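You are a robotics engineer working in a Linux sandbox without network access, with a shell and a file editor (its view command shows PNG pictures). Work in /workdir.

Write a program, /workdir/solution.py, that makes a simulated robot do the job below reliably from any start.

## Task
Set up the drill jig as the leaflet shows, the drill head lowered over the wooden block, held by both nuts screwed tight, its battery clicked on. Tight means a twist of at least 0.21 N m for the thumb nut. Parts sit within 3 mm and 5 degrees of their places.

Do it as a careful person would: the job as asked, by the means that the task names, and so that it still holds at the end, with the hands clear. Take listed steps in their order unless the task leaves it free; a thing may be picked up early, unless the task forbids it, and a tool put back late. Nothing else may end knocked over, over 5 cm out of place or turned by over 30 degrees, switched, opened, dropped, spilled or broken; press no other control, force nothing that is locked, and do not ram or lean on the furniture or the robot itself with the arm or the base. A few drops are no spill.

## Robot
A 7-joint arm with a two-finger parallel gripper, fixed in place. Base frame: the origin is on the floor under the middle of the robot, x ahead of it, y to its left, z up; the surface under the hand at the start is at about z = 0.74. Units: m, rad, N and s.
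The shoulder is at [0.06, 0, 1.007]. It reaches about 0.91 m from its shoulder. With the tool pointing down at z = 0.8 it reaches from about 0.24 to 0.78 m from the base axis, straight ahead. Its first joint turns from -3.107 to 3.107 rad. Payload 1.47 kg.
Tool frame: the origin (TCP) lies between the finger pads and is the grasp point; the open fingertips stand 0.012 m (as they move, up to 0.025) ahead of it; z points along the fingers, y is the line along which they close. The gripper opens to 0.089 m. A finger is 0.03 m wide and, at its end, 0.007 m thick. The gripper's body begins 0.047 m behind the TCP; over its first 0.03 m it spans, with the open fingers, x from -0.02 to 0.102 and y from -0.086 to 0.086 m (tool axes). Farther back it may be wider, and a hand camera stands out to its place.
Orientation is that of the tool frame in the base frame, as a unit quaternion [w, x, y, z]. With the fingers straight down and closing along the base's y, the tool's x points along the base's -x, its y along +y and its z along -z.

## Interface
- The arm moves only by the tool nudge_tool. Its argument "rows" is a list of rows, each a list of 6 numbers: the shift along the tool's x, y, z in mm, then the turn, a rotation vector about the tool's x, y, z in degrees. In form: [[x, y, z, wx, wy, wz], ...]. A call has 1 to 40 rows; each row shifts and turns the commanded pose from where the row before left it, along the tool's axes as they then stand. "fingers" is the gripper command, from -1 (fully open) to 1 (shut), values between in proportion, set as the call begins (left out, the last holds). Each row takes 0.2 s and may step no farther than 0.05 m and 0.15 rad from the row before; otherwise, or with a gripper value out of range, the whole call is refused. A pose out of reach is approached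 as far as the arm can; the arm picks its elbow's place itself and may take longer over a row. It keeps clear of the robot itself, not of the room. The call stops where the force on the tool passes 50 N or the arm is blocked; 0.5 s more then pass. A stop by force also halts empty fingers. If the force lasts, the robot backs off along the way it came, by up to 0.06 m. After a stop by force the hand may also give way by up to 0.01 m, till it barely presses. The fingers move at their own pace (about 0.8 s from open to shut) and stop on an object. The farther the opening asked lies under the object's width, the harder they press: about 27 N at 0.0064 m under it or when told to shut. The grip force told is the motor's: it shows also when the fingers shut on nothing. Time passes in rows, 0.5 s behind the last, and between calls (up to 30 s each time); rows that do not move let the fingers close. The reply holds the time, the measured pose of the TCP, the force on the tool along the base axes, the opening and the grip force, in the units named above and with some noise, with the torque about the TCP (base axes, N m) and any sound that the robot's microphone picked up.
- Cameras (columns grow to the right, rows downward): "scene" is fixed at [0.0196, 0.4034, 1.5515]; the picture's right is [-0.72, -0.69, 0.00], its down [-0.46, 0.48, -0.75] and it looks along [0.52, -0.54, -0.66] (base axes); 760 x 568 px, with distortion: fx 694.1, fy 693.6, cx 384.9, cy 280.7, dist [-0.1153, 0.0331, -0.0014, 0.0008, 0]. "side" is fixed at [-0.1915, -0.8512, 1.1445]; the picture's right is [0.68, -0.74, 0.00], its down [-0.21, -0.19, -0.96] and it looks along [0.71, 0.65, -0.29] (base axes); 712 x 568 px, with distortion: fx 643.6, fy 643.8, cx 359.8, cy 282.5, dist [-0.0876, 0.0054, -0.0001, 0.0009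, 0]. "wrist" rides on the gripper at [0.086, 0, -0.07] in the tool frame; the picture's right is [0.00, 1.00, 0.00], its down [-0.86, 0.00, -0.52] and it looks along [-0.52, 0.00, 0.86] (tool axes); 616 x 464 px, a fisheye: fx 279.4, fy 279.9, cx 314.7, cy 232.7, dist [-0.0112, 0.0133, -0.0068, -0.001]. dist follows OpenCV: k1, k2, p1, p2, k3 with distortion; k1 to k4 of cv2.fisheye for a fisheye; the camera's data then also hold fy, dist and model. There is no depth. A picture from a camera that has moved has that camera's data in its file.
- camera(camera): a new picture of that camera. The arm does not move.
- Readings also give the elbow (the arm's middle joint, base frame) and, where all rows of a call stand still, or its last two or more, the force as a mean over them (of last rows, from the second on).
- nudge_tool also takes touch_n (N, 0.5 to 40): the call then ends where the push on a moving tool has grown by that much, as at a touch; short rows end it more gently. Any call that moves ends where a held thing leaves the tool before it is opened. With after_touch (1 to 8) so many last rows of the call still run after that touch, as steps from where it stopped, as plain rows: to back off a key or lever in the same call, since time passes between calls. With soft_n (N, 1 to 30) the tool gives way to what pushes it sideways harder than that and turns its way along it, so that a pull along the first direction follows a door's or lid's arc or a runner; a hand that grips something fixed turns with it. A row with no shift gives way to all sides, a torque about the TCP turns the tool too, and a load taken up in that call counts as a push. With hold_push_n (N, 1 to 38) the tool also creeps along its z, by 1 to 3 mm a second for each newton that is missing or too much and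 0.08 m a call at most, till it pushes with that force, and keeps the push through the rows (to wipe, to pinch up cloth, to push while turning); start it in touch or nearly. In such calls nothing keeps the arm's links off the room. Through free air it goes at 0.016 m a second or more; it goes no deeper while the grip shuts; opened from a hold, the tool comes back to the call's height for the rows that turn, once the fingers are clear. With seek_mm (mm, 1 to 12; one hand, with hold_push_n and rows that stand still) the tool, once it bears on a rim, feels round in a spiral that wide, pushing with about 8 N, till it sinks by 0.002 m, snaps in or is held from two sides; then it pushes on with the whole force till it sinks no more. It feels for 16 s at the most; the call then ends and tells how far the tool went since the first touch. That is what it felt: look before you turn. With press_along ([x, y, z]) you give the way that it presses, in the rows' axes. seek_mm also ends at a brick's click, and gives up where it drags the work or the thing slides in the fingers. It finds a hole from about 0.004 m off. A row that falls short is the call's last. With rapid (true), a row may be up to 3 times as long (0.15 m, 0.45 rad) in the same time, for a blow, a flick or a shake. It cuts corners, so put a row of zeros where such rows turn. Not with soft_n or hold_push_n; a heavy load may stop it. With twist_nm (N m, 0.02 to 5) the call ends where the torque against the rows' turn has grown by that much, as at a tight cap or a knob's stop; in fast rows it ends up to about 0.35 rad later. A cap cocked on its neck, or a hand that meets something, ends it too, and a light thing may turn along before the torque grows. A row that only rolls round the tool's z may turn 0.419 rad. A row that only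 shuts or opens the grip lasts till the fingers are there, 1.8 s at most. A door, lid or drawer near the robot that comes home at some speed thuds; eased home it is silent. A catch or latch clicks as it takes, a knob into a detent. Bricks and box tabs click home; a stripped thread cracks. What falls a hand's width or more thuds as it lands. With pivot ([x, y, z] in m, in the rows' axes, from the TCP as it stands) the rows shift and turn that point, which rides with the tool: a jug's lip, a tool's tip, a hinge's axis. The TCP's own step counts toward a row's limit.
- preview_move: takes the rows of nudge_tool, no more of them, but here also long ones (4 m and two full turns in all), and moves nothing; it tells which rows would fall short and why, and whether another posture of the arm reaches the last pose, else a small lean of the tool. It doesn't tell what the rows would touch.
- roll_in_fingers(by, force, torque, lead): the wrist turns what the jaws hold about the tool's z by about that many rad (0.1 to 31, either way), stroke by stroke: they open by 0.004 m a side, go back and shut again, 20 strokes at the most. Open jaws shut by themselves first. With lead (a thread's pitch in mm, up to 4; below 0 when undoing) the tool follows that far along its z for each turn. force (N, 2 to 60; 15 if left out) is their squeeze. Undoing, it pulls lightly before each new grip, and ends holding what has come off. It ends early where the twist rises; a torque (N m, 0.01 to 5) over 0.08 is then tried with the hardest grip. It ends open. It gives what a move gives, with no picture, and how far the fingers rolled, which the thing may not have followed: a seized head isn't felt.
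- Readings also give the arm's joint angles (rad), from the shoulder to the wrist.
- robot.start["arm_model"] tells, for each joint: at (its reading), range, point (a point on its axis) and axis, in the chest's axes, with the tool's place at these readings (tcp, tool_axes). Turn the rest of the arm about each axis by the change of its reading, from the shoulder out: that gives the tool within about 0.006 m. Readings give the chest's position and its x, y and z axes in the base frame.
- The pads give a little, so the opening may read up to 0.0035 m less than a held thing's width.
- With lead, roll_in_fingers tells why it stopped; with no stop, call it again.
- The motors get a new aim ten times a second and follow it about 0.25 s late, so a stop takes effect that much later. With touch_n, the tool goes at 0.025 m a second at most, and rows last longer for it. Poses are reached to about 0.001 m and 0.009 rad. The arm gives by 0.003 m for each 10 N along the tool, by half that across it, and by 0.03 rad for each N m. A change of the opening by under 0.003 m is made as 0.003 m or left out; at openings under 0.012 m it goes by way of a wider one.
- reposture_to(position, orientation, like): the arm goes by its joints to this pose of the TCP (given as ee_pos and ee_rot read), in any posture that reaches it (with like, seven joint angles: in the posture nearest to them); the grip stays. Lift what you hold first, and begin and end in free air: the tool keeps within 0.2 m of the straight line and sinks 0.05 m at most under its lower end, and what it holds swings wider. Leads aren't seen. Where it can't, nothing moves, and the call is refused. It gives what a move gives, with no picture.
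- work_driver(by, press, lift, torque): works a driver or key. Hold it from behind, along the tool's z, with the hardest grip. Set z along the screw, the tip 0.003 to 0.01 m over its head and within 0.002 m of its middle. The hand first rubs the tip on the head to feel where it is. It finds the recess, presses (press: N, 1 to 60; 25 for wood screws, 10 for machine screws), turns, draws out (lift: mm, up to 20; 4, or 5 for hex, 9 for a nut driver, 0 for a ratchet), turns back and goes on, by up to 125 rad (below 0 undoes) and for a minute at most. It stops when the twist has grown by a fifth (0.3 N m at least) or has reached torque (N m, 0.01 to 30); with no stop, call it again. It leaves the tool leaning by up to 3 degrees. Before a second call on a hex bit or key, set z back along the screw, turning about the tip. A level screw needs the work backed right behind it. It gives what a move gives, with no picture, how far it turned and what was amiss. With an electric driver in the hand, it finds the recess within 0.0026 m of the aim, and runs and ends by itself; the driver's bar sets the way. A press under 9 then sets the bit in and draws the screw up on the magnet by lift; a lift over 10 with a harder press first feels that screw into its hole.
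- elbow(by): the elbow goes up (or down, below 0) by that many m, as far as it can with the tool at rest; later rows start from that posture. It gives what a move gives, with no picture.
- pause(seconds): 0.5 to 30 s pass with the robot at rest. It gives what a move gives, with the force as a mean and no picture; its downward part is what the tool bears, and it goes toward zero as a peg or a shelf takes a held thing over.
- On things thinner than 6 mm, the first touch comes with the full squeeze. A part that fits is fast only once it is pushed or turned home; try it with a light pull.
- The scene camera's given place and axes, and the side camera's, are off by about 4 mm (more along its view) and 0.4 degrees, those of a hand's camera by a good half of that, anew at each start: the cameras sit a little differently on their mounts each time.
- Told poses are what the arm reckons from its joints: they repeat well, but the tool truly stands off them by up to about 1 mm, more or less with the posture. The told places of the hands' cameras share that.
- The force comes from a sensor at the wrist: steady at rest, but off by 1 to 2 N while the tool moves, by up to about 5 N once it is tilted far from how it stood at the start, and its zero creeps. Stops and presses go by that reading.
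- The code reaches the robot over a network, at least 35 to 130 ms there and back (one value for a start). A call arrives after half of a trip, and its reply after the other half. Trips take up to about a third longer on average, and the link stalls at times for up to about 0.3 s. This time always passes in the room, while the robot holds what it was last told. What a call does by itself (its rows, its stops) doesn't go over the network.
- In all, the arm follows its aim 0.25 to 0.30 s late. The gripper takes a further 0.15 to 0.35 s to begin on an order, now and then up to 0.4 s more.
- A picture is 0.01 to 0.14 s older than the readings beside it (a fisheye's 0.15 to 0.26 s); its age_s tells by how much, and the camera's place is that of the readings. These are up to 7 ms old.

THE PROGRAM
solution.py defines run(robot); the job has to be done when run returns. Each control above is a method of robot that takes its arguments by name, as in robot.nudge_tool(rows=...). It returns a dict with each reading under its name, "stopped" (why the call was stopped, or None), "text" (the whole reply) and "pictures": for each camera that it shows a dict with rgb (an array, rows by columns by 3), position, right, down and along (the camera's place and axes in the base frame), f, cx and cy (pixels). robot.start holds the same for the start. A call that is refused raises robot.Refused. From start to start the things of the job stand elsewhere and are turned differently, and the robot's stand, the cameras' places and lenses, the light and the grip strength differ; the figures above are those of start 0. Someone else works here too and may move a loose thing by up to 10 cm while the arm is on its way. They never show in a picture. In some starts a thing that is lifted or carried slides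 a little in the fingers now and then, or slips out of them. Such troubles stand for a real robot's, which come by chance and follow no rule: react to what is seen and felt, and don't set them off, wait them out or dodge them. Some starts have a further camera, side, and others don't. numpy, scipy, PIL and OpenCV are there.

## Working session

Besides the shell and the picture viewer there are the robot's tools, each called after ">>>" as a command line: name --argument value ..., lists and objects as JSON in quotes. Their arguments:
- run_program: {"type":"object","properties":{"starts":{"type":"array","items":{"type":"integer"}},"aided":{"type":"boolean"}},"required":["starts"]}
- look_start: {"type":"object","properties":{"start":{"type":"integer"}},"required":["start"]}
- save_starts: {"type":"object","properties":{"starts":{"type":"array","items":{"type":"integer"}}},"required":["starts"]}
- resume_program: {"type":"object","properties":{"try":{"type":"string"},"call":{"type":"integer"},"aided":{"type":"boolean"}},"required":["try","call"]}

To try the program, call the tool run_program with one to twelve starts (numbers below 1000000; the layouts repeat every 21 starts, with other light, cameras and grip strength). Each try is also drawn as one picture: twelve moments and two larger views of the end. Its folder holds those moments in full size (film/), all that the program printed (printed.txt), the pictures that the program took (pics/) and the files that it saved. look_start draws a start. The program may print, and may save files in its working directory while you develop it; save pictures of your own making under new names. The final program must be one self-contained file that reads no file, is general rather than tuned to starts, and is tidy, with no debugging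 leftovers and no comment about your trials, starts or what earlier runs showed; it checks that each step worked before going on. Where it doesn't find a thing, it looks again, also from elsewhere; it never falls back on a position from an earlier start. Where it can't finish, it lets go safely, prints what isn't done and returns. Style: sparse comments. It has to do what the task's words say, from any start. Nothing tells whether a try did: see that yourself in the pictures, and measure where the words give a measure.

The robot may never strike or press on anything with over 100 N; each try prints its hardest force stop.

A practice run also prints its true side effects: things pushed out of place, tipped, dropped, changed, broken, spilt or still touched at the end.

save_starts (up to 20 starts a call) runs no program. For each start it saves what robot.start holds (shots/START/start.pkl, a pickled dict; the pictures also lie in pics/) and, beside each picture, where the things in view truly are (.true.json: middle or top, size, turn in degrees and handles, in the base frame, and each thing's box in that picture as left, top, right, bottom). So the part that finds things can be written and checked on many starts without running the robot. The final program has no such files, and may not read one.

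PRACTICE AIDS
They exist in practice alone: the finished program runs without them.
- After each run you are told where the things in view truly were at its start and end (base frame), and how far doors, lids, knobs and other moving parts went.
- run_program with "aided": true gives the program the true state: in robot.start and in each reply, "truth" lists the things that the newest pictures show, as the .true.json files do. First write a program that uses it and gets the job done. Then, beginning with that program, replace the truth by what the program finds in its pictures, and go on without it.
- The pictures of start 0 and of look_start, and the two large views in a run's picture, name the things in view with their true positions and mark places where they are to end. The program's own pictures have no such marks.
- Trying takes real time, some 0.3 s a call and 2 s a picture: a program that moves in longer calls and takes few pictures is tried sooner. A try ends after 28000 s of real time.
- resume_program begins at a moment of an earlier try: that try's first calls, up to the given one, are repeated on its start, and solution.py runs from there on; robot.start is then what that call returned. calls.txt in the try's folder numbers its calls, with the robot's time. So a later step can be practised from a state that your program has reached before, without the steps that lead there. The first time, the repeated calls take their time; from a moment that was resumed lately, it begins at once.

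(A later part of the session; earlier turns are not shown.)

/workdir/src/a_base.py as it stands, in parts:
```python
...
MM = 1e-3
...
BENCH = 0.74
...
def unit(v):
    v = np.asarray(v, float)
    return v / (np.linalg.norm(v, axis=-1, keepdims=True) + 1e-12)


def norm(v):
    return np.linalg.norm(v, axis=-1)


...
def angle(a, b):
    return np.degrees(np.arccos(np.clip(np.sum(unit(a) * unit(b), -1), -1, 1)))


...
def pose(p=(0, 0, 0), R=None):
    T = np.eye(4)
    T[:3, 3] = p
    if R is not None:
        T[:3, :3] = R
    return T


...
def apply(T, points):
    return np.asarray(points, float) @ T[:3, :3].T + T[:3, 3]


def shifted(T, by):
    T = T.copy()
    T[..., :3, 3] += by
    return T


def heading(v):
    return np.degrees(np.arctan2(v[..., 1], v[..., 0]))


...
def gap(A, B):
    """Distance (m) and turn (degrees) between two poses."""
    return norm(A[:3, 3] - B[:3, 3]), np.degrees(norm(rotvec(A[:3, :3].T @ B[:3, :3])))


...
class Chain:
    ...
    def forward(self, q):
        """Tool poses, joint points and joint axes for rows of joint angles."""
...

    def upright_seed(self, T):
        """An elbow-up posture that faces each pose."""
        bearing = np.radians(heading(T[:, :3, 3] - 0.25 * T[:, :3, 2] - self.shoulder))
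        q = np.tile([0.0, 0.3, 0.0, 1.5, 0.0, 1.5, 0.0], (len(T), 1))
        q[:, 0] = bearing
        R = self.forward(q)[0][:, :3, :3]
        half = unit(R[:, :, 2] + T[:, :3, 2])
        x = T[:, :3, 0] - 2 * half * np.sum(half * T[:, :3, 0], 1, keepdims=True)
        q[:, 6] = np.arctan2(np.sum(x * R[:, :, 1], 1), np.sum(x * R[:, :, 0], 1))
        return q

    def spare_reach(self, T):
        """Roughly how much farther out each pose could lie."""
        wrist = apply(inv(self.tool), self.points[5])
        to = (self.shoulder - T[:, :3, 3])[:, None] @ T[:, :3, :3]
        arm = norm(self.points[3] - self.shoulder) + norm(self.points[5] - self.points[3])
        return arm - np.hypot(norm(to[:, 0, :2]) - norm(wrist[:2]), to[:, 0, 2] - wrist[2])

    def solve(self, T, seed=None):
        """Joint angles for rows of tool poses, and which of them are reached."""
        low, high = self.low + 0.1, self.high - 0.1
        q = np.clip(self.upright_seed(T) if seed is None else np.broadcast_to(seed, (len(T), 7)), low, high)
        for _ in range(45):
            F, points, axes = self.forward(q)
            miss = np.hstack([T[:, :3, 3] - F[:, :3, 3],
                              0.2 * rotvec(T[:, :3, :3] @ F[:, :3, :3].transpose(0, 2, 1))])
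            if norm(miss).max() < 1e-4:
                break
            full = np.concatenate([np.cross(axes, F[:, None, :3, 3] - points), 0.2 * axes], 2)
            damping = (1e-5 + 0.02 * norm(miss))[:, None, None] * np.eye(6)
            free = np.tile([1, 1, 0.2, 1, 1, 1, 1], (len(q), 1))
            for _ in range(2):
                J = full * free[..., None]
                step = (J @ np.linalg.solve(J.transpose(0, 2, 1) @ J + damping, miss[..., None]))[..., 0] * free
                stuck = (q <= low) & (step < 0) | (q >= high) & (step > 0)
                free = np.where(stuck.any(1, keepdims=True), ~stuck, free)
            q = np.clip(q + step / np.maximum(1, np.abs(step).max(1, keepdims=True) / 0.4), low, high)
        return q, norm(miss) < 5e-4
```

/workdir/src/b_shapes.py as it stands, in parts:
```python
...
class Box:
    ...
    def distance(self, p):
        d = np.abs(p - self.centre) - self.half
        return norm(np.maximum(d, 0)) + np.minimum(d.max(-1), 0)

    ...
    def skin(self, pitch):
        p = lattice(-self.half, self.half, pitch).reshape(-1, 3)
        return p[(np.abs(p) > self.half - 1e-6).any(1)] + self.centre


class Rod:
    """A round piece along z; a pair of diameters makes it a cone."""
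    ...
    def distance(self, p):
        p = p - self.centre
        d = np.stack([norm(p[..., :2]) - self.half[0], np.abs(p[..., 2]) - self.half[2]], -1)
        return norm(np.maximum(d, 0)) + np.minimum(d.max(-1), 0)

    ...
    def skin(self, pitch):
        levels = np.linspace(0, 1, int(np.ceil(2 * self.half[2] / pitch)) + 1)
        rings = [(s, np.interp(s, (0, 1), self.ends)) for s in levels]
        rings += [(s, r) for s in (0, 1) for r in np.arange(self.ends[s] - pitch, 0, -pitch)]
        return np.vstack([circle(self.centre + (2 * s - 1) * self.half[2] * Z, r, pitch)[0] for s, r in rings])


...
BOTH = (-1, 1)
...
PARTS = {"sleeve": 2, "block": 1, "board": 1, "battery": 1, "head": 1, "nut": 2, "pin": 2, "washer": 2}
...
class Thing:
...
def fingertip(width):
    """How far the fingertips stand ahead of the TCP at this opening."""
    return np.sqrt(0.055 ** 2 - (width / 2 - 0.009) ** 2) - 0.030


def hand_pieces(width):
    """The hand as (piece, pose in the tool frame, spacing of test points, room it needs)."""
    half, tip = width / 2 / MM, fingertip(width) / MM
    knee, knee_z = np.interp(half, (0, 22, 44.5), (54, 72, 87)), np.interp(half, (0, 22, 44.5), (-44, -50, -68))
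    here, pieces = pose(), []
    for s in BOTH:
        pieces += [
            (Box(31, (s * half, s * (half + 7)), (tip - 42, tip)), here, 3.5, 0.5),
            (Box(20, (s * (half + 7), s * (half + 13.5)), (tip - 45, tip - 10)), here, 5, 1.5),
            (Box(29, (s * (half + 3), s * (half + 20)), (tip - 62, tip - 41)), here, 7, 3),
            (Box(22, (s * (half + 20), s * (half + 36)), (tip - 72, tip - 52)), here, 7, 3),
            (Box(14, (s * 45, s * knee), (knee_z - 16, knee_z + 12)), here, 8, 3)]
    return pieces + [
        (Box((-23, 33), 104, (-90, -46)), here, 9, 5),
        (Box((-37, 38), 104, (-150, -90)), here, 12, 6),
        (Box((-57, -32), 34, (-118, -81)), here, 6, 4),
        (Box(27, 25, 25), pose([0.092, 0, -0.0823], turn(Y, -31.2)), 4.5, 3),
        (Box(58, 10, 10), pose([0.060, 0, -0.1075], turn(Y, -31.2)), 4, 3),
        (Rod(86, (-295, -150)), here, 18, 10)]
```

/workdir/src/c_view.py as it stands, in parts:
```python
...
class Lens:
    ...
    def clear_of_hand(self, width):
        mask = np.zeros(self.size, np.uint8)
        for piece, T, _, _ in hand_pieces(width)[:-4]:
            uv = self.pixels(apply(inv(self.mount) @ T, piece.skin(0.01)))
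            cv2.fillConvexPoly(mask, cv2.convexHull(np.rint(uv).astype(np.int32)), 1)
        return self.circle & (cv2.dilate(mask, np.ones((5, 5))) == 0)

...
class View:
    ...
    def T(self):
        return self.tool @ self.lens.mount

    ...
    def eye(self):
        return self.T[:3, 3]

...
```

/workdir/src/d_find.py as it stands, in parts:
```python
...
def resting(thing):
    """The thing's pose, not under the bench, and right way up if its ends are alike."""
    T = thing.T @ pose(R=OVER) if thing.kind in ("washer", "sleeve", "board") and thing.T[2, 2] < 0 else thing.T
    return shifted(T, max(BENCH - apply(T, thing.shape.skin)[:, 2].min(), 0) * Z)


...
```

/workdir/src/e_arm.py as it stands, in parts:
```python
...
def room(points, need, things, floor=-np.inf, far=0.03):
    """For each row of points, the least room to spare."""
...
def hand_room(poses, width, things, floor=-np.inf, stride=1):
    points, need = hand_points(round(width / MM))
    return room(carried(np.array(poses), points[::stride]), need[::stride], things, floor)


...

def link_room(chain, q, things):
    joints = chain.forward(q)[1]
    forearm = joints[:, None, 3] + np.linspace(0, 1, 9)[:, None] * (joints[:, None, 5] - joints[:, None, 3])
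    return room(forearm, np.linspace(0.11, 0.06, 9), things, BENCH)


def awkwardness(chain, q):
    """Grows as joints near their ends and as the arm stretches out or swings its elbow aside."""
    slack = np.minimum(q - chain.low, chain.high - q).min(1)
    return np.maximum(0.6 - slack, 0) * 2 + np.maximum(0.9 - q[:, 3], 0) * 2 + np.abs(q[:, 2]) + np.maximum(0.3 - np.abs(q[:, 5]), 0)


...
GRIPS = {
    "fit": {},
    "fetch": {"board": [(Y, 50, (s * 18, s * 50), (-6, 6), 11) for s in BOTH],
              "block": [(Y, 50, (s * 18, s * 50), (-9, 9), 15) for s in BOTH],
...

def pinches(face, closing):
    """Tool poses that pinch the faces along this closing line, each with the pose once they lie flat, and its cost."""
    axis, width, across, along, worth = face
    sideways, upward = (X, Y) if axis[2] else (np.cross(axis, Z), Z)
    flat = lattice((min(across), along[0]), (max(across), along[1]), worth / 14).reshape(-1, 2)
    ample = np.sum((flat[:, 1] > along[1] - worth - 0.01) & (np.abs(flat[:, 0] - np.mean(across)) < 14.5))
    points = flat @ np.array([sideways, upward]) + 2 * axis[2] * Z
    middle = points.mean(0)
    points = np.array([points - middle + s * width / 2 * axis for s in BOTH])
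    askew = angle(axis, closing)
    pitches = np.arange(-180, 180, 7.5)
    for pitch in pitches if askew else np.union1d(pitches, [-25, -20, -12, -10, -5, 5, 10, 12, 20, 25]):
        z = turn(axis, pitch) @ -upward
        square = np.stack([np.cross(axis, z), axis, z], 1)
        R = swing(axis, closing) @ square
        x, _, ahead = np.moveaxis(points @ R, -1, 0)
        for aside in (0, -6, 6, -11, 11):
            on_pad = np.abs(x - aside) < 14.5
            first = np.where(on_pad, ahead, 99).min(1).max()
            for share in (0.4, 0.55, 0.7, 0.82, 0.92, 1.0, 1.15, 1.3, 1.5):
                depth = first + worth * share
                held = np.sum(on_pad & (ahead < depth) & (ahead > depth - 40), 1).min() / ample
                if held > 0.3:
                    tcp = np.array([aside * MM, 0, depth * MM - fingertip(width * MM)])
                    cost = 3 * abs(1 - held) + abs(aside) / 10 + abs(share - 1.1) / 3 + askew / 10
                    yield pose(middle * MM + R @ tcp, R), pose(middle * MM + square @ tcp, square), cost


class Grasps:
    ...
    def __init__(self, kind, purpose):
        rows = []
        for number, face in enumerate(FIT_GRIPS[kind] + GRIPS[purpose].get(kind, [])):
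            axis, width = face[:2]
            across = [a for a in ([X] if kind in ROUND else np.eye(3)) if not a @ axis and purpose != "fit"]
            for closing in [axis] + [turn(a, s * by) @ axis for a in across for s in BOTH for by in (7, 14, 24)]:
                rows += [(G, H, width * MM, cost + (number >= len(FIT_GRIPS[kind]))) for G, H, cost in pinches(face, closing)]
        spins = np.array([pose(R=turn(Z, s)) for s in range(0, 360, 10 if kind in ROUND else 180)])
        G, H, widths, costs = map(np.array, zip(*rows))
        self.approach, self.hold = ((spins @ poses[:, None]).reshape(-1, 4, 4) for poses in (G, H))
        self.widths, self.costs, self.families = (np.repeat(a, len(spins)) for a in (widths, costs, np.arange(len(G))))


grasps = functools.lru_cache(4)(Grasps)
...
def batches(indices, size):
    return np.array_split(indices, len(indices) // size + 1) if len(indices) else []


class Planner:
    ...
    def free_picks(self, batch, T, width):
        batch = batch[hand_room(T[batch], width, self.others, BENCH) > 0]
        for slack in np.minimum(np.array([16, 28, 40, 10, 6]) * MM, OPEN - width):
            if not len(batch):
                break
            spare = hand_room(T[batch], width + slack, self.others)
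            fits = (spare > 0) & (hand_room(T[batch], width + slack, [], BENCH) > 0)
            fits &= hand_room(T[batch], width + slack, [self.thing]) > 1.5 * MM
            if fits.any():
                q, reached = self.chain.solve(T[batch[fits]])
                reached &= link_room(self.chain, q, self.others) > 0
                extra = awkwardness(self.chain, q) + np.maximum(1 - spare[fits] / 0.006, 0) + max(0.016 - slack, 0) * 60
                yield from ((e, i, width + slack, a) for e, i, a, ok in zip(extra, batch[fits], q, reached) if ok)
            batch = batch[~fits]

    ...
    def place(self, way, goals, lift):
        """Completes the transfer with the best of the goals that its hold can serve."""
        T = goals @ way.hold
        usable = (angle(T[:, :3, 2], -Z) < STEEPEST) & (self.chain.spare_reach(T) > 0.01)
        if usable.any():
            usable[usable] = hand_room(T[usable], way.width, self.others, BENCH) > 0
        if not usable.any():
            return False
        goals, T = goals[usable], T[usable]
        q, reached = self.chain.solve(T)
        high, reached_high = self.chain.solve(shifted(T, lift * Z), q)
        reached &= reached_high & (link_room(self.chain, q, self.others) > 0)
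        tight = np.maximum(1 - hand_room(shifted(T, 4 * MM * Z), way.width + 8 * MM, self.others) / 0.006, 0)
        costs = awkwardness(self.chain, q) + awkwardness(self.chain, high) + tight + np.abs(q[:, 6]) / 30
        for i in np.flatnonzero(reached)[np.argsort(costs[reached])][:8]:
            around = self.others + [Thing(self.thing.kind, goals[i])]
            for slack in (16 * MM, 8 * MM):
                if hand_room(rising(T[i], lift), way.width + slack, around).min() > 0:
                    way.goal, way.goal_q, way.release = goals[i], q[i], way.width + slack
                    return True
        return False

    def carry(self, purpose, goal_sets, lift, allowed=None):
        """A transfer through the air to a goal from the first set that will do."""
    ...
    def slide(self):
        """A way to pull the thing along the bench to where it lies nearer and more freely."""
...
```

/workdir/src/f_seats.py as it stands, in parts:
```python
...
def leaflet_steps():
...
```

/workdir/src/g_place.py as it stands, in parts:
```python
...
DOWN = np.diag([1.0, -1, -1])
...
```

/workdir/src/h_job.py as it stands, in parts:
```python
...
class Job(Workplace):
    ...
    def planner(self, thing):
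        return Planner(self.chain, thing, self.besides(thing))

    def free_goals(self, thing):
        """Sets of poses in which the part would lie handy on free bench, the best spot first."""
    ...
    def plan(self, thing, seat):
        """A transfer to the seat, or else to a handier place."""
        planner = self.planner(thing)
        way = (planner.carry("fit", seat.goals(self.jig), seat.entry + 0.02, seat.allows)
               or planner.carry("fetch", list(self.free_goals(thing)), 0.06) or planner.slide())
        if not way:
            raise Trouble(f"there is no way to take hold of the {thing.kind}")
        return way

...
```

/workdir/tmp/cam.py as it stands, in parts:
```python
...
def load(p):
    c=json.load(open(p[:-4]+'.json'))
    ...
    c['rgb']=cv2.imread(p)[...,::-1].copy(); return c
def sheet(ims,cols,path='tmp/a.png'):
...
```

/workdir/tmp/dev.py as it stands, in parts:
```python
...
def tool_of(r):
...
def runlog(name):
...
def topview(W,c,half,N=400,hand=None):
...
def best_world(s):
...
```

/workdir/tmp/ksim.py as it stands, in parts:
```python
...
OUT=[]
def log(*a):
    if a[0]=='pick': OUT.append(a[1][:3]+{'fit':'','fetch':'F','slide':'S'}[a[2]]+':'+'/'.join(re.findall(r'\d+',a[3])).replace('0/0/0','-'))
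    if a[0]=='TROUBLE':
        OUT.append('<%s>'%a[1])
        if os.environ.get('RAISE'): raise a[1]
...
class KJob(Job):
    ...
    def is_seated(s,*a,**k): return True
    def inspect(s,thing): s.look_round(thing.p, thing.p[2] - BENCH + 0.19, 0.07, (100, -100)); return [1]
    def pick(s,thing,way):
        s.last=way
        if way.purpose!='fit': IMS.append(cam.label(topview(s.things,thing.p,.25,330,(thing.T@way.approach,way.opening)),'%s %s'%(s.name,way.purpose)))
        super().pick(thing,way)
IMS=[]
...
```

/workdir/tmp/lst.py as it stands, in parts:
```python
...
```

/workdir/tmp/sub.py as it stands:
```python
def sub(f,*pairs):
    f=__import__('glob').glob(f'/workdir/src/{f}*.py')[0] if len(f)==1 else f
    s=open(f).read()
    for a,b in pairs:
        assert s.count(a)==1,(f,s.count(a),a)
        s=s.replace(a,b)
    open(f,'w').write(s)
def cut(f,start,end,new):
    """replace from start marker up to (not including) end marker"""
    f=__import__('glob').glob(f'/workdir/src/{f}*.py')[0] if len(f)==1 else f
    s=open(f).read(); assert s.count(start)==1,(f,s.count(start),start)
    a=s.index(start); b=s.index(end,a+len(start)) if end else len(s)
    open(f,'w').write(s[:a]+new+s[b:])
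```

View /workdir/tmp/a.png

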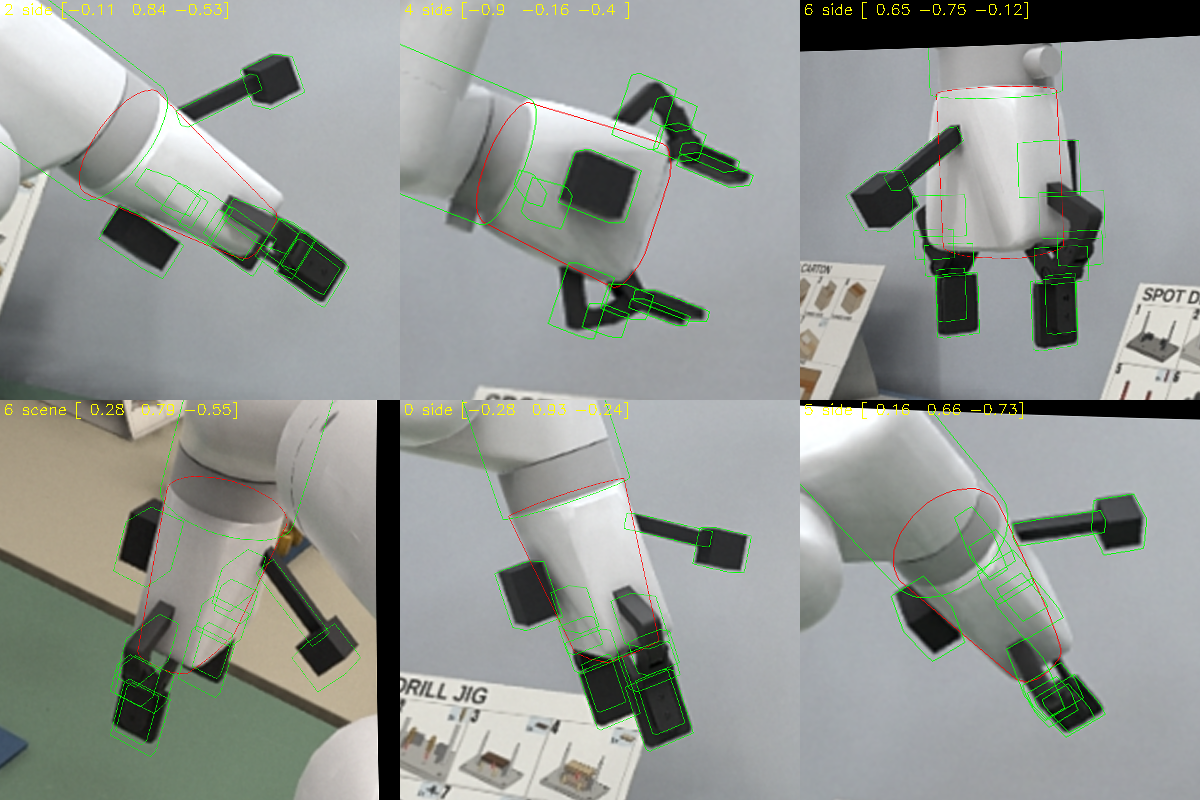

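```bash
cd /workdir && export OMP_NUM_THREADS=1 OPENBLAS_NUM_THREADS=1 && cat > tmp/t5.py <<'E'
from dev import *
for name in ('012_start19','012_start11','012_start16','012_start2'):
    st,L=runlog(name); ch=Chain(st); q=np.array(st['joint angles']); A=[];B=[]
    for i,(n,k,r) in enumerate(L,1):
        if n=='camera': continue
        if isinstance(r,str): print(name,i,r,np.round(k.get('like'),2),np.round(k.get('position'),3),'from',q); continue
        p=np.array(r['joint angles'])
        if n=='reposture_to': A.append((abs(p-k['like']).max(),i,np.array(k['like']),p))
        if n=='nudge_tool':
            e=ch.solve(tool_of(r)[None],q)[0][0]; B.append((abs(p-e).max(),i,len(k['rows']),q,p))
        q=p
    for a in sorted(A,key=lambda a:-a[0])[:2]: print('rep',*a)
    for a in sorted(B,key=lambda a:-a[0])[:3]: print('nud',*a)
E
python3 tmp/t5.py | cut -c1-260 | uniq -f2 | head -30
```

```text
rep 0.8211236799243811 202 [-0.53  0.25 -0.    1.57 -0.    1.32 -0.09] [ 0.29  0.44  0.    1.68 -0.01  1.02 -0.03]
rep 0.17028937139648592 60 [ 0.13  0.01 -0.    2.33 -0.    0.19  0.  ] [-0.04  0.01  0.17  2.33 -0.02  0.19  0.02]
nud 0.07995047667355891 178 8 [-0.17  0.17 -0.08  2.09  0.01  0.88  0.08] [-0.25  0.21  0.    2.12 -0.01  0.81  0.11]
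nud 0.03953015501102091 112 4 [-0.4   0.33 -0.05  1.68  0.13  1.32  1.09] [-0.43  0.46 -0.01  1.81  0.13  1.06  1.06]
nud 0.021277296464658778 115 12 [-0.42  0.49 -0.02  1.83  0.13  1.01  1.07] [-0.37  0.47 -0.04  1.91  0.07  0.89  1.12]
rep 0.27008780141782807 142 [-0.28 -0.05  0.    1.82  0.14  1.28  1.26] [-0.01 -0.04 -0.26  1.82  0.12  1.28  1.27]
rep 0.12143748109794264 230 [-2.32  0.38  1.99  2.83 -0.15 -0.51  2.83] [-2.29  0.41  2.    2.83 -0.03 -0.51  2.72]
nud 0.1989432278904979 234 25 [-2.19  0.41  1.89  2.84 -0.05 -0.55  2.72] [-1.77  0.47  1.48  2.83 -0.01 -0.71  2.59]
nud 0.1769617250647566 235 10 [-1.77  0.47  1.48  2.83 -0.01 -0.71  2.59] [-1.66  0.53  1.36  2.83 -0.01 -0.78  2.54]
nud 0.16988250664165408 237 3 [-1.66  0.53  1.36  2.83 -0.01 -0.78  2.54] [-2.36  0.46  2.12  2.83  0.09 -0.45  2.63]
012_start16 32 it found no way there; nothing moved [-0.69 -0.95  1.06  3.06  1.47  0.62 -0.91] [ 0.36 -0.01  0.85] from [-0.43  0.23  0.01  1.82  0.    1.1  -2.38]
rep 0.0939886889367169 25 [-0.43  0.13  0.    1.95 -0.    1.07 -0.81] [-0.52  0.13  0.09  1.95 -0.01  1.06 -0.81]
rep 0.05099408419058324 22 [-0.37  0.13  0.    1.95 -0.    1.07  0.81] [-0.42  0.13  0.05  1.95 -0.01  1.06  0.81]
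nud 0.001273800319974372 31 2 [-0.43  0.23  0.01  1.82  0.    1.1  -2.38] [-0.43  0.23  0.01  1.82  0.    1.1  -2.38]
nud 0.0012718858626776797 34 2 [-0.43  0.23  0.01  1.82  0.    1.1  -2.38] [-0.43  0.23  0.01  1.82  0.    1.1  -2.38]
nud 0.0012718858626776797 37 2 [-0.43  0.23  0.01  1.82  0.    1.1  -2.38] [-0.43  0.23  0.01  1.82  0.    1.1  -2.38]
rep 0.23954494000875093 35 [-0.59 -0.03  0.    2.71 -0.04 -0.02  0.03] [-0.37 -0.03 -0.24  2.71 -0.08 -0.02  0.07]
rep 0.11955537940751598 32 [-0.31 -0.03  0.    2.71 -0.04 -0.02  0.03] [-0.19 -0.03 -0.12  2.71 -0.01 -0.03  0.01]
nud 0.008518877261619831 87 3 [-0.41  0.48 -0.04  1.93  0.03  0.73  0.14] [-0.4   0.34 -0.05  1.88  0.02  0.92  0.14]
nud 0.006668038974499222 107 2 [ 0.21  0.62 -0.02  1.75  0.02  0.28 -0.01] [ 0.21  0.62 -0.02  1.75  0.02  0.28 -0.01]
nud 0.0052435737624037075 78 4 [-0.43  0.99  0.02  1.06 -0.01  1.09 -0.02] [-0.43  0.97  0.01  1.04 -0.01  1.14 -0.02]
```

```bash
cd /workdir && export OMP_NUM_THREADS=1 OPENBLAS_NUM_THREADS=1 && cat > tmp/e.py <<'E'
from sub import *
sub('b',('''    return pieces + [
        (Box((-23, 33), 104, (-90, -46)), here, 9, 5),
        (Box((-37, 38), 104, (-150, -90)), here, 12, 6),
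''','''    for k in range(3):
        z = (-72 - 26 * k, -46 - 26 * k)
        pieces += [(Box((-23 - 5 * k, 33 + 2 * k), 92 - 15 * k, z), here, 10, 3.5), (Box((-17, 23), 102 - 6 * k, z), here, 10, 3.5)]
    return pieces + [
'''),("        (Rod(86, (-295, -150)), here, 18, 10)]","        (Box(20, (38, 54), (-175, -155)), here, 10, 4),\n        (Rod(84, (-295, -124)), here, 14, 6)]"))
sub('c',("hand_pieces(width)[:-4]","hand_pieces(width)[:12]"))
sub('a',("return q, norm(miss) < 5e-4","return q, (norm(miss) < 5e-4) & (np.abs(q[:, 2]) < 1.3)"),
("    def upright_seed(self, T):\n        \"\"\"An elbow-up posture that faces each pose.\"\"\"","    def upright_seed(self, T, swivel=0.0, roll=0.0):\n        \"\"\"An elbow-up posture that faces each pose.\"\"\""),
("q = np.tile([0.0, 0.3, 0.0, 1.5, 0.0, 1.5, 0.0], (len(T), 1))\n        q[:, 0] = bearing","q = np.tile([0.0, 0.3, swivel, 1.5, roll, 1.5, 0.0], (len(T), 1))\n        q[:, 0] = bearing - swivel / 2"))
cut('e','def link_room','def awkwardness','''# The forearm as balls: how far back from the wrist joint, how far aside along that joint's axis, radius (mm).
FOREARM = np.array([(0, 20, 44), (0, -20, 44), (0, -62, 46), (30, -60, 40), (60, -58, 40), (85, -45, 42), (110, -30, 43),
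                    (60, 0, 42), (135, 0, 48), (165, 0, 48), (200, 0, 48), (240, 0, 52), (290, 0, 90)]) * MM


def link_room(chain, q, things):
    _, joints, axes = chain.forward(q)
    balls = joints[:, None, 5] - FOREARM[:, :1] * axes[:, None, 4] + FOREARM[:, 1:2] * axes[:, None, 5]
    return room(balls, FOREARM[:, 2] + 8 * MM, things, BENCH)


def postures(chain, T, things):
    """Joint angles for rows of tool poses, with the elbow swung aside if it must be, and which of them will do."""
    q, reached = chain.solve(T)
    free = link_room(chain, q, things) > 0
    for swivel, roll in itertools.product((0.4, -0.4, 0.9, -0.9), (0, 1, -1)):
        blocked = np.flatnonzero(reached & ~free)
        if not len(blocked):
            break
        other, fine = chain.solve(T[blocked], chain.upright_seed(T[blocked], swivel, roll))
        q[blocked], free[blocked] = other, fine & (link_room(chain, other, things) > 0)
    return q, reached & free


''')
sub('e',('''                q, reached = self.chain.solve(T[batch[fits]])
                reached &= link_room(self.chain, q, self.others) > 0
''','''                q, reached = postures(self.chain, T[batch[fits]], self.others)
'''),('''        q, reached = self.chain.solve(T)
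        high, reached_high = self.chain.solve(shifted(T, lift * Z), q)
        reached &= reached_high & (link_room(self.chain, q, self.others) > 0)
''','''        q, reached = postures(self.chain, T, self.others)
        high, reached_high = self.chain.solve(shifted(T, lift * Z), q)
        reached &= reached_high
'''))
sub('tmp/ksim.py',("    def inspect(s,thing): ","    def inspect(s,thing): thing.T=resting(thing); "))
E
python3 tmp/e.py; (timeout 550 python3 tmp/ksim.py 1 7 2 10 > tmp/k1.txt 2>&1 &) ; timeout 550 python3 tmp/ksim.py 18 14 9 12 > tmp/k2.txt 2>&1; sleep 15; cat tmp/k1.txt tmp/k2.txt
```

```text
1 boa:8/8/0 blo:15/15/0 hea:38/38/0 was:1/38/0 was:10/38/0 nut:15/15/0 <there is no way to take hold of the battery> FAIL (59s)
7 boa:8/8/0 blo:15/15/0 hea:68/23/0 was:1/38/0 <there is no way to take hold of the nut> FAIL
2 boaF:7/0/7 boa:8/8/0 blo:15/15/0 hea:23/23/0
10 boaF:0/0/14 boa:8/8/0 blo:15/15/0 heaF:16/105/0 hea:30/60/0 was:10/30/0 nut:23/23/0 batF:38/38/0
18 boa:8/8/0 blo:15/15/0 hea:30/30/0 was:8/8/0 nut:8/8/0 <there is no way to take hold of the battery> FAIL (45s)
14 boa:8/8/0 blo:15/15/0 heaS:8/90/0 hea:30/60/0 (13s) was:1/38/0 <there is no way to take hold of the nut> FAIL (25s) bat:8/8/0
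9 pin:15/15/0 boa:8/8/0 bloF:7/0/7 blo:15/15/0 hea:59/23/0 was:3/30/0 was:8/8/0 batF:60/60/24
12 boaF:30/30/14 boa:8/8/0 blo:15/15/0 hea:30/60/0 bat:23/23/0
```

```bash
cd /workdir && export OMP_NUM_THREADS=1 OPENBLAS_NUM_THREADS=1 && cat > tmp/t2.py <<'E'
from dev import *
rng=np.random.default_rng(0)
for s,k in ((1,'battery'),(18,'battery'),(7,'nut'),(14,'nut')):
    W=best_world(s); t=max([w for w in W if w.kind==k],key=lambda t:norm(t.p[:2]))
    st=pickle.load(open(f'/workdir/shots/{s}/start.pkl','rb')); ch=Chain(st)
    O=[w for w in W if w.kind not in PARTS]
    F=O+[Thing(x.kind,W[0].T@x.T) for x in leaflet_steps()[:-1]]
    o=grasps(k,'fetch'); T=t.T@o.approach; widths=o.widths
    lean=angle(T[:,:3,2],-Z)
    lowest = T[:, 2, 3] + T[:, 2, 2] * fingertip(widths) - np.abs(T[:, 2, 0]) * 0.0155 - np.abs(T[:, 2, 1]) * widths / 2
    tipped = np.abs(T[:, 2, 1] - o.hold[:, :3, 1] @ t.T[2, :3])
    spare=ch.spare_reach(T)
    u=(lean<80)&(lowest>BENCH+.0004)&(tipped<.27)&(spare>0)
    idx=np.flatnonzero(u); idx=idx[np.argsort(-spare[idx])]
    hr=np.hstack([hand_room(T[b],widths[b[0]]+.01,F) for b in batches(idx,100)])
    print(s,k,len(idx),(hr>0).sum(),'jig',W[0].p)
    sel=np.argsort(-np.minimum(hr,.003)-rng.random(len(hr))*1e-4)[:300]; idx=idx[sel]; hr=hr[sel]
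    R=[]
    for _ in range(25):
        q,ok=ch.solve(T[idx],ch.upright_seed(T[idx],rng.uniform(-1.3,1.3),rng.uniform(-2,2)))
        lr=link_room(ch,q,F); l0=link_room(ch,q,O)
        R+=[(min(h,a),min(h,b),i,h,a,b,x) for i,h,a,b,x,g in zip(idx,hr,lr,l0,q,ok) if g]
    for key in (0,1):
        seen=set()
        for r in sorted(R,key=lambda r:-r[key]):
            i=r[2]
            if i in seen: continue
            seen.add(i)
            print('  ',key,'lean %.0f spare %.1f cost %.1f askew %.0f xz %.2f'%(lean[i],spare[i]*1e3,o.costs[i],gap(o.hold[i],o.approach[i])[1],T[i,2,0]),r[6],'hand, full, bare',np.array(r[3:6])*1e3)
            if len(seen)>2: break
E
python3 tmp/t2.py
```

```text
1 battery 1948 475 jig [ 0.54 -0.3   0.76]
   0 lean 38 spare 1.0 cost 2.0 askew 0 xz 0.61 [-0.64  1.44 -0.11  0.51 -0.06  0.54  0.27] hand, full, bare [11.56 -5.7   0.44]
   0 lean 38 spare 1.0 cost 2.0 askew 0 xz -0.61 [-0.65  1.45 -0.1   0.51 -0.08  0.54 -2.86] hand, full, bare [10.27 -5.85  0.25]
   0 lean 38 spare 1.7 cost 2.6 askew 7 xz 0.61 [-0.63  1.44 -0.21  0.54  0.24  0.52 -0.02] hand, full, bare [ 5.26 -5.96 -0.04]
   1 lean 75 spare 6.8 cost 4.4 askew 24 xz 0.97 [-0.51  1.53 -0.2   0.56 -1.6   0.64  2.09] hand, full, bare [ 12.62 -57.09   5.64]
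   1 lean 75 spare 6.8 cost 4.4 askew 24 xz -0.97 [-0.51  1.53 -0.2   0.57 -1.6   0.64 -1.05] hand, full, bare [ 12.62 -57.13   5.54]
   1 lean 75 spare 7.1 cost 5.0 askew 24 xz 0.97 [-0.51  1.52 -0.2   0.57 -1.6   0.64  2.08] hand, full, bare [ 13.88 -56.92   4.94]
18 battery 2180 257 jig [ 0.59 -0.25  0.76]
   0 lean 38 spare 4.5 cost 4.0 askew 14 xz 0.61 [-0.86  1.53  0.93  0.54 -1.14  0.65  0.25] hand, full, bare [-1.03 -1.55  5.15]
   0 lean 38 spare 0.9 cost 4.7 askew 14 xz 0.61 [-0.49  1.56 -0.74  0.36  0.93  0.67 -0.26] hand, full, bare [ 3.38 -1.93  1.43]
   0 lean 38 spare 4.0 cost 2.8 askew 0 xz 0.61 [-0.8   1.52  0.92  0.51 -1.35  0.74  0.64] hand, full, bare [ 1.38 -5.74 -2.75]
   1 lean 38 spare 0.9 cost 4.7 askew 14 xz 0.61 [-0.76  1.58  0.88  0.35 -1.    0.69  0.14] hand, full, bare [ 3.38 -2.49  3.16]
   1 lean 38 spare 15.1 cost 3.3 askew 7 xz -0.60 [-0.94  1.47  0.92  0.73 -1.33  0.62 -2.41] hand, full, bare [-0.54 -8.19 -1.01]
   1 lean 38 spare 4.5 cost 4.0 askew 14 xz 0.61 [-0.86  1.53  0.93  0.54 -1.14  0.65  0.25] hand, full, bare [-1.03 -1.55  5.15]
7 nut 1886 0 jig [ 0.54 -0.2   0.76]
   0 lean 60 spare 1.1 cost 2.8 askew 7 xz 0.86 [-1.09  1.64  0.97  0.51  0.02  0.43 -1.13] hand, full, bare [-1.99 28.09 28.09]
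   0 lean 60 spare 1.1 cost 2.8 askew 7 xz -0.86 [-1.09  1.64  0.96  0.51  0.03  0.43  2.01] hand, full, bare [-2.33 28.26 28.26]
   0 lean 68 spare 1.7 cost 2.8 askew 7 xz 0.92 [-1.13  1.72  1.18  0.55  0.02  0.35 -1.33] hand, full, bare [-2.48  1.19  1.19]
   1 lean 60 spare 1.1 cost 2.8 askew 7 xz 0.86 [-1.09  1.64  0.97  0.51  0.02  0.43 -1.13] hand, full, bare [-1.99 28.09 28.09]
   1 lean 60 spare 1.1 cost 2.8 askew 7 xz -0.86 [-1.09  1.64  0.96  0.51  0.03  0.43  2.01] hand, full, bare [-2.33 28.26 28.26]
   1 lean 68 spare 1.7 cost 2.8 askew 7 xz 0.92 [-1.13  1.72  1.18  0.55  0.02  0.35 -1.33] hand, full, bare [-2.48  1.19  1.19]
14 nut 3166 51 jig [ 0.54 -0.2   0.76]
   0 lean 40 spare 3.0 cost 3.5 askew 14 xz 0.59 [-0.87  1.6   1.21  0.48 -1.86  0.95  0.65] hand, full, bare [ 5.78 30.   30.  ]
   0 lean 40 spare 4.0 cost 4.1 askew 14 xz 0.59 [-0.89  1.59  1.21  0.52 -1.87  0.95  0.67] hand, full, bare [ 5.64 30.   30.  ]
   0 lean 33 spare 2.9 cost 3.7 askew 14 xz -0.49 [-0.48  1.61 -1.25  0.46  1.4   0.83  2.49] hand, full, bare [ 3.85 24.44 30.  ]
   1 lean 40 spare 3.0 cost 3.5 askew 14 xz 0.59 [-0.87  1.6   1.21  0.48 -1.86  0.95  0.65] hand, full, bare [ 5.78 30.   30.  ]
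   1 lean 40 spare 4.0 cost 4.1 askew 14 xz 0.59 [-0.37  1.63 -1.26  0.54  1.02  0.72  0.1 ] hand, full, bare [  5.64 -13.97   6.04]
   1 lean 61 spare 11.4 cost 4.1 askew 14 xz 0.84 [-0.77  1.46  0.6   0.69 -1.91  0.98  2.07] hand, full, bare [5.44 0.76 7.88]
```

```bash
cd /workdir && export OMP_NUM_THREADS=1 OPENBLAS_NUM_THREADS=1 && cat > tmp/e.py <<'E'
from sub import *
sub('e',('''    "fit": {},
''','''    "fit": {}, "nip": {},
'''),
("def pinches(face, closing):","def pinches(face, closing, shallow):"),
("    pitches = np.arange(-180, 180, 7.5)\n","    pitches = np.arange(-180, 180, 3.75 if shallow else 7.5)\n"),
("for aside in (0, -6, 6, -11, 11):","for aside in range(-24, 25, 4) if shallow else (0, -6, 6, -11, 11):"),
("for share in (0.4, 0.55,","for share in (0.12, 0.2, 0.3, 0.4) if shallow else (0.4, 0.55,"),
("if held > 0.3:","if held > (0.03 if shallow else 0.3):"),
("for G, H, cost in pinches(face, closing)]","\n                         for G, H, cost in pinches(face, closing, purpose == \"nip\")]"),
)
sub('h',('''               or planner.carry("fetch", list(self.free_goals(thing)), 0.06) or planner.slide())''','''               or planner.carry("fetch", list(self.free_goals(thing)), 0.06)
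               or (planner.slide() if thing.kind == "head" else planner.carry("nip", list(self.free_goals(thing)), 0.06)))'''))
sub('tmp/ksim.py',("'slide':'S'","'slide':'S','nip':'N'"),("        s.last=way\n","        s.last=way\n        if way.purpose!='fit': OUT.append('[sp%.0f l%.0f %s]'%(s.chain.spare_reach((thing.T@way.approach)[None])[0]*1e3,link_room(s.chain,way.q[None],s.things)[0]*1e3,way.q.round(1)))\n"))
E
python3 tmp/e.py; (timeout 550 python3 tmp/ksim.py 1 7 > tmp/k1.txt 2>&1 &) ; timeout 550 python3 tmp/ksim.py 18 14 > tmp/k2.txt 2>&1; sleep 15; cat tmp/k1.txt tmp/k2.txt
```

```text
1 boa:8/8/0 blo:15/15/0 hea:38/38/0 was:1/38/0 was:10/38/0 nut:15/15/0 [sp6 l1 [-0.7  1.3 -0.   0.7 -0.2  0.5  0.3]] batN:38/38/0
7 boa:8/8/0 blo:15/15/0 hea:68/23/0 was:1/38/0 <there is no way to take hold of the nut> FAIL (18s)
18 boa:8/8/0 blo:15/15/0 hea:30/30/0 was:8/8/0 nut:8/8/0 [sp16 l2 [-0.9  1.4  0.8  0.7 -1.3  0.7 -2.4]] batN:38/38/0
14 boa:8/8/0 blo:15/15/0 [sp16 l30 [-0.6  1.1  0.   0.9  0.   1.  -0.1]] heaS:8/90/0 hea:30/60/0 was:1/38/0 [sp17 l0 [-0.7  1.4  0.3  0.8 -1.7  0.8  1.9]] nutN:64/64/0 bat:8/8/0
```

```bash
cd /workdir && export OMP_NUM_THREADS=1 OPENBLAS_NUM_THREADS=1 && cat > tmp/t2.py <<'E'
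from dev import *
ims=[]
for s,k in ((7,'nut'),):
    W=best_world(s); t=max([w for w in W if w.kind==k],key=lambda t:norm(t.p[:2]))
    st=pickle.load(open(f'/workdir/shots/{s}/start.pkl','rb')); ch=Chain(st)
    O=[w for w in W if w.kind not in PARTS]
    F=O+[Thing(x.kind,W[0].T@x.T) for x in leaflet_steps()[:-1]]
    t0=time.time();o=grasps(k,'nip');print(time.time()-t0,len(o.hold)); T=t.T@o.approach; widths=o.widths
    lean=angle(T[:,:3,2],-Z)
    lowest = T[:, 2, 3] + T[:, 2, 2] * fingertip(widths) - np.abs(T[:, 2, 0]) * 0.0155 - np.abs(T[:, 2, 1]) * widths / 2
    tipped = np.abs(T[:, 2, 1] - o.hold[:, :3, 1] @ t.T[2, :3])
    spare=ch.spare_reach(T)
    u=(lean<80)&(lowest>BENCH+.0004)&(tipped<.27)&(spare>0)
    idx=np.flatnonzero(u)
    hr=np.hstack([hand_room(T[b],widths[b[0]]+.01,F) for b in batches(idx,100)])
    for n in np.argsort(-np.minimum(hr,spare[idx]-.005))[:12]:
        i=idx[n]; w=[round(min((x.distance(apply(T[i]@A,b.skin(.003)))).min() for x in F)*1e3) for b,A,_,need in hand_pieces(widths[i]+.01)]
        print('lean %.0f spare %.1f cost %.1f askew %.0f xz %.2f yz %.2f hand %.1f'%(lean[i],spare[i]*1e3,o.costs[i],gap(o.hold[i],o.approach[i])[1],T[i,2,0],T[i,2,1],hr[n]*1e3),w)
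        ims.append(topview(F+[t],t.p,.2,330,(T[i],widths[i]+.01)))
cam.sheet(ims[:3],3)
for name in ('012_start19','012_start11','012_start2'):
    st,L=runlog(name); ch=Chain(st); R=[r for n,k,r in L if n=='pause']
    E=np.array([ch.forward(np.array([r['joint angles']]))[0][0][:3,3]-r['ee_pos'] for r in R]); print(name,np.abs(E).max(0)*1e3,norm(ch.points[3]-ch.shoulder)+norm(ch.points[5]-ch.points[3]))
for s in (7,28,1,22,18,39,14,35): st=pickle.load(open(f'/workdir/shots/{s}/start.pkl','rb')); print(s,st['chest position'],[t['centre'] for t in true_things(s) if 'nut' in t['name'] or 'batt' in t['name']])
E
python3 tmp/t2.py
```

```text
0.6945676803588867 737856
lean 49 spare 2.5 cost 4.6 askew 7 xz 0.75 yz -0.12 hand -1.9 [30, 30, 30, 28, 17, 30, 30, 30, 30, 30, 3, 6, 2, 1, 13, 5, 22, 30, 30, 30, 30]
lean 60 spare 2.4 cost 5.0 askew 7 xz -0.86 yz 0.12 hand -2.6 [30, 30, 30, 30, 30, 30, 30, 28, 15, 0, 6, 2, 15, 6, 29, 18, 30, 0, 10, 30, 30]
lean 60 spare 2.4 cost 5.0 askew 7 xz 0.86 yz -0.12 hand -2.5 [30, 30, 28, 15, 0, 30, 30, 30, 30, 30, 7, 3, 15, 6, 29, 18, 29, 30, 30, 30, 30]
lean 43 spare 3.7 cost 5.1 askew 14 xz -0.64 yz 0.24 hand -2.6 [30, 30, 30, 30, 30, 30, 30, 30, 30, 30, 13, 20, 0, 11, -2, 10, 30, 0, 3, 30, 17]
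lean 54 spare 2.9 cost 4.5 askew 14 xz 0.77 yz -0.24 hand -2.8 [30, 30, 30, 24, 13, 30, 30, 30, 30, 30, 2, 3, 6, 0, 20, 10, 26, 30, 30, 30, 30]
lean 45 spare 2.2 cost 5.2 askew 7 xz 0.70 yz -0.12 hand -2.5 [30, 30, 30, 30, 30, 30, 30, 30, 30, 30, 14, 19, 2, 13, 1, 13, 5, 30, 30, 30, 24]
lean 43 spare 4.4 cost 5.3 askew 14 xz -0.64 yz 0.24 hand -2.9 [30, 30, 30, 30, 30, 30, 30, 30, 30, 30, 12, 20, 0, 11, -2, 10, 30, 1, 4, 30, 18]
lean 54 spare 3.5 cost 4.9 askew 14 xz 0.77 yz -0.24 hand -2.9 [30, 30, 30, 23, 12, 30, 30, 30, 30, 30, 2, 2, 6, 0, 20, 10, 26, 30, 30, 30, 30]
lean 47 spare 2.1 cost 4.9 askew 14 xz 0.69 yz -0.24 hand -2.8 [30, 30, 30, 30, 26, 30, 30, 30, 30, 30, 10, 14, 1, 8, 6, 9, 10, 30, 30, 30, 27]
lean 53 spare 4.4 cost 5.1 askew 7 xz 0.79 yz -0.12 hand -3.0 [30, 30, 30, 29, 18, 30, 30, 30, 30, 30, 4, 7, 1, 0, 11, 4, 21, 30, 30, 30, 27]
lean 60 spare 2.0 cost 3.3 askew 7 xz -0.86 yz 0.12 hand -2.8 [30, 30, 30, 30, 30, 30, 30, 28, 14, 0, 5, 2, 14, 5, 29, 17, 30, 0, 9, 30, 30]
lean 60 spare 2.0 cost 3.3 askew 7 xz 0.86 yz -0.12 hand -2.8 [30, 30, 28, 14, 0, 30, 30, 30, 30, 30, 7, 3, 14, 6, 29, 17, 25, 30, 30, 30, 30]
012_start19 [1.06 1.19 1.05] 0.6488228783502386
012_start11 [0.7  1.33 0.97] 0.6489359155230867
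012_start2 [0.97 1.11 1.68] 0.648922881229079
7 [0.0001, 0.0001, 1.007] [[0.401, -0.358, 0.757], [0.5, -0.513, 0.756], [0.675, -0.613, 0.748]]
28 [-0.0001, 0.0001, 1.0069] [[0.401, -0.358, 0.757], [0.5, -0.513, 0.756], [0.675, -0.613, 0.748]]
1 [0.0, -0.0001, 1.0071] [[0.73, -0.559, 0.757], [0.412, -0.481, 0.748], [0.438, -0.636, 0.748]]
22 [-0.0, -0.0001, 1.007] [[0.73, -0.559, 0.757], [0.412, -0.481, 0.748], [0.438, -0.636, 0.748]]
18 [0.0001, 0.0, 1.0072] [[0.766, -0.498, 0.757], [0.433, -0.508, 0.748], [0.468, -0.586, 0.748]]
39 [0.0001, -0.0002, 1.0068] [[0.766, -0.498, 0.757], [0.433, -0.508, 0.748], [0.468, -0.586, 0.748]]
14 [0.0001, -0.0, 1.0069] [[0.447, -0.62, 0.757], [0.432, -0.537, 0.748], [0.691, -0.558, 0.748]]
35 [-0.0003, 0.0, 1.007] [[0.447, -0.62, 0.757], [0.432, -0.537, 0.748], [0.691, -0.558, 0.748]]
```

View /workdir/tmp/a.png

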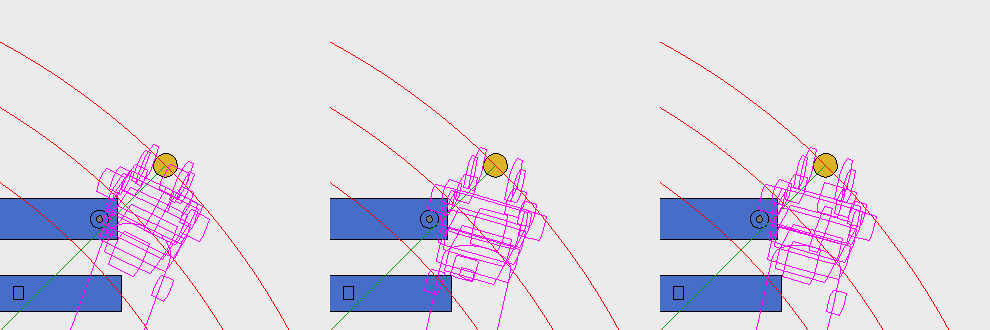

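```bash
cd /workdir && export OMP_NUM_THREADS=1 OPENBLAS_NUM_THREADS=1 && cat > tmp/t2.py <<'E'
from dev import *
rng=np.random.default_rng(0)
ims=[]
for s,k in ((7,'nut'),(7,'nut'),(7,'nut'),(14,'nut')):
    W=best_world(s); t=max([w for w in W if w.kind==k],key=lambda t:norm(t.p[:2]))
    st=pickle.load(open(f'/workdir/shots/{s}/start.pkl','rb')); ch=Chain(st)
    F=[w for w in W if w.kind not in PARTS]
    w=.0296; b=heading(t.p[:2]-ch.shoulder[:2])
    def ev(P):
        yaw,lean,roll,x,y,z=P.T
        R=Rotation.from_euler('ZXY',np.stack([b+yaw,roll,-lean],1),degrees=True).as_matrix()@DOWN
        T=np.tile(np.eye(4),(len(P),1,1)); T[:,:3,:3]=R; T[:,:3,3]=t.p+.008*Z+(R@np.stack([x*MM,y*MM,z*MM-fingertip(w)],1)[...,None])[...,0]
        a=unit(R[:,:,1]*[1,1,0]); d=[]
        for sg in BOTH:
            p=t.p+sg*a[:,None]*.0143+np.linspace(-2.4,8,6)[:,None]*MM*Z; l=(p-T[:,None,:3,3])@R
            d.append(np.minimum(.015-abs(l[...,0]),fingertip(w)-l[...,2]).max(1))
        op=w+.006+2*abs(np.median(y))*MM
        return np.stack([np.min(d,0),ch.spare_reach(T)-.001,hand_room(T,op,F)+.002,hand_room(T,w,[],BENCH)*4+.002],1)*1e3,T,op
    m=np.array([rng.uniform(10,30),rng.uniform(40,60),0,0,0,3]); C=np.diag([10,10,6,6,4,2.])**2
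    for it in range(30):
        P=rng.multivariate_normal(m,C,300); P[:,4]=P[:,4].clip(-8,8); E,T,op=ev(P); o=np.argsort(-E.min(1))[:30]; D=P[o]-m; m=P[o].mean(0); C=D.T@D/30+1e-3*np.eye(6)
    print(s,P[o[0]],'depth,reach-1,room+2,floor',E[o[0]],op)
E
python3 tmp/t2.py
```

```text
7 [19.55 58.11 12.89  8.69  8.    5.32] depth,reach-1,room+2,floor [3.6  3.59 3.59 3.79] 0.05157382293715011
7 [19.52 58.1  12.98  8.68  7.95  5.3 ] depth,reach-1,room+2,floor [3.59 3.6  3.59 3.65] 0.05157955621957389
7 [21.15 60.09 13.07  8.6   8.    5.17] depth,reach-1,room+2,floor [3.55 3.57 3.55 3.58] 0.05158829048062761
14 [-14.37  38.98  -6.76   7.58  -8.     7.66] depth,reach-1,room+2,floor [6.35 6.39 6.35 6.48] 0.05158410407102733
```

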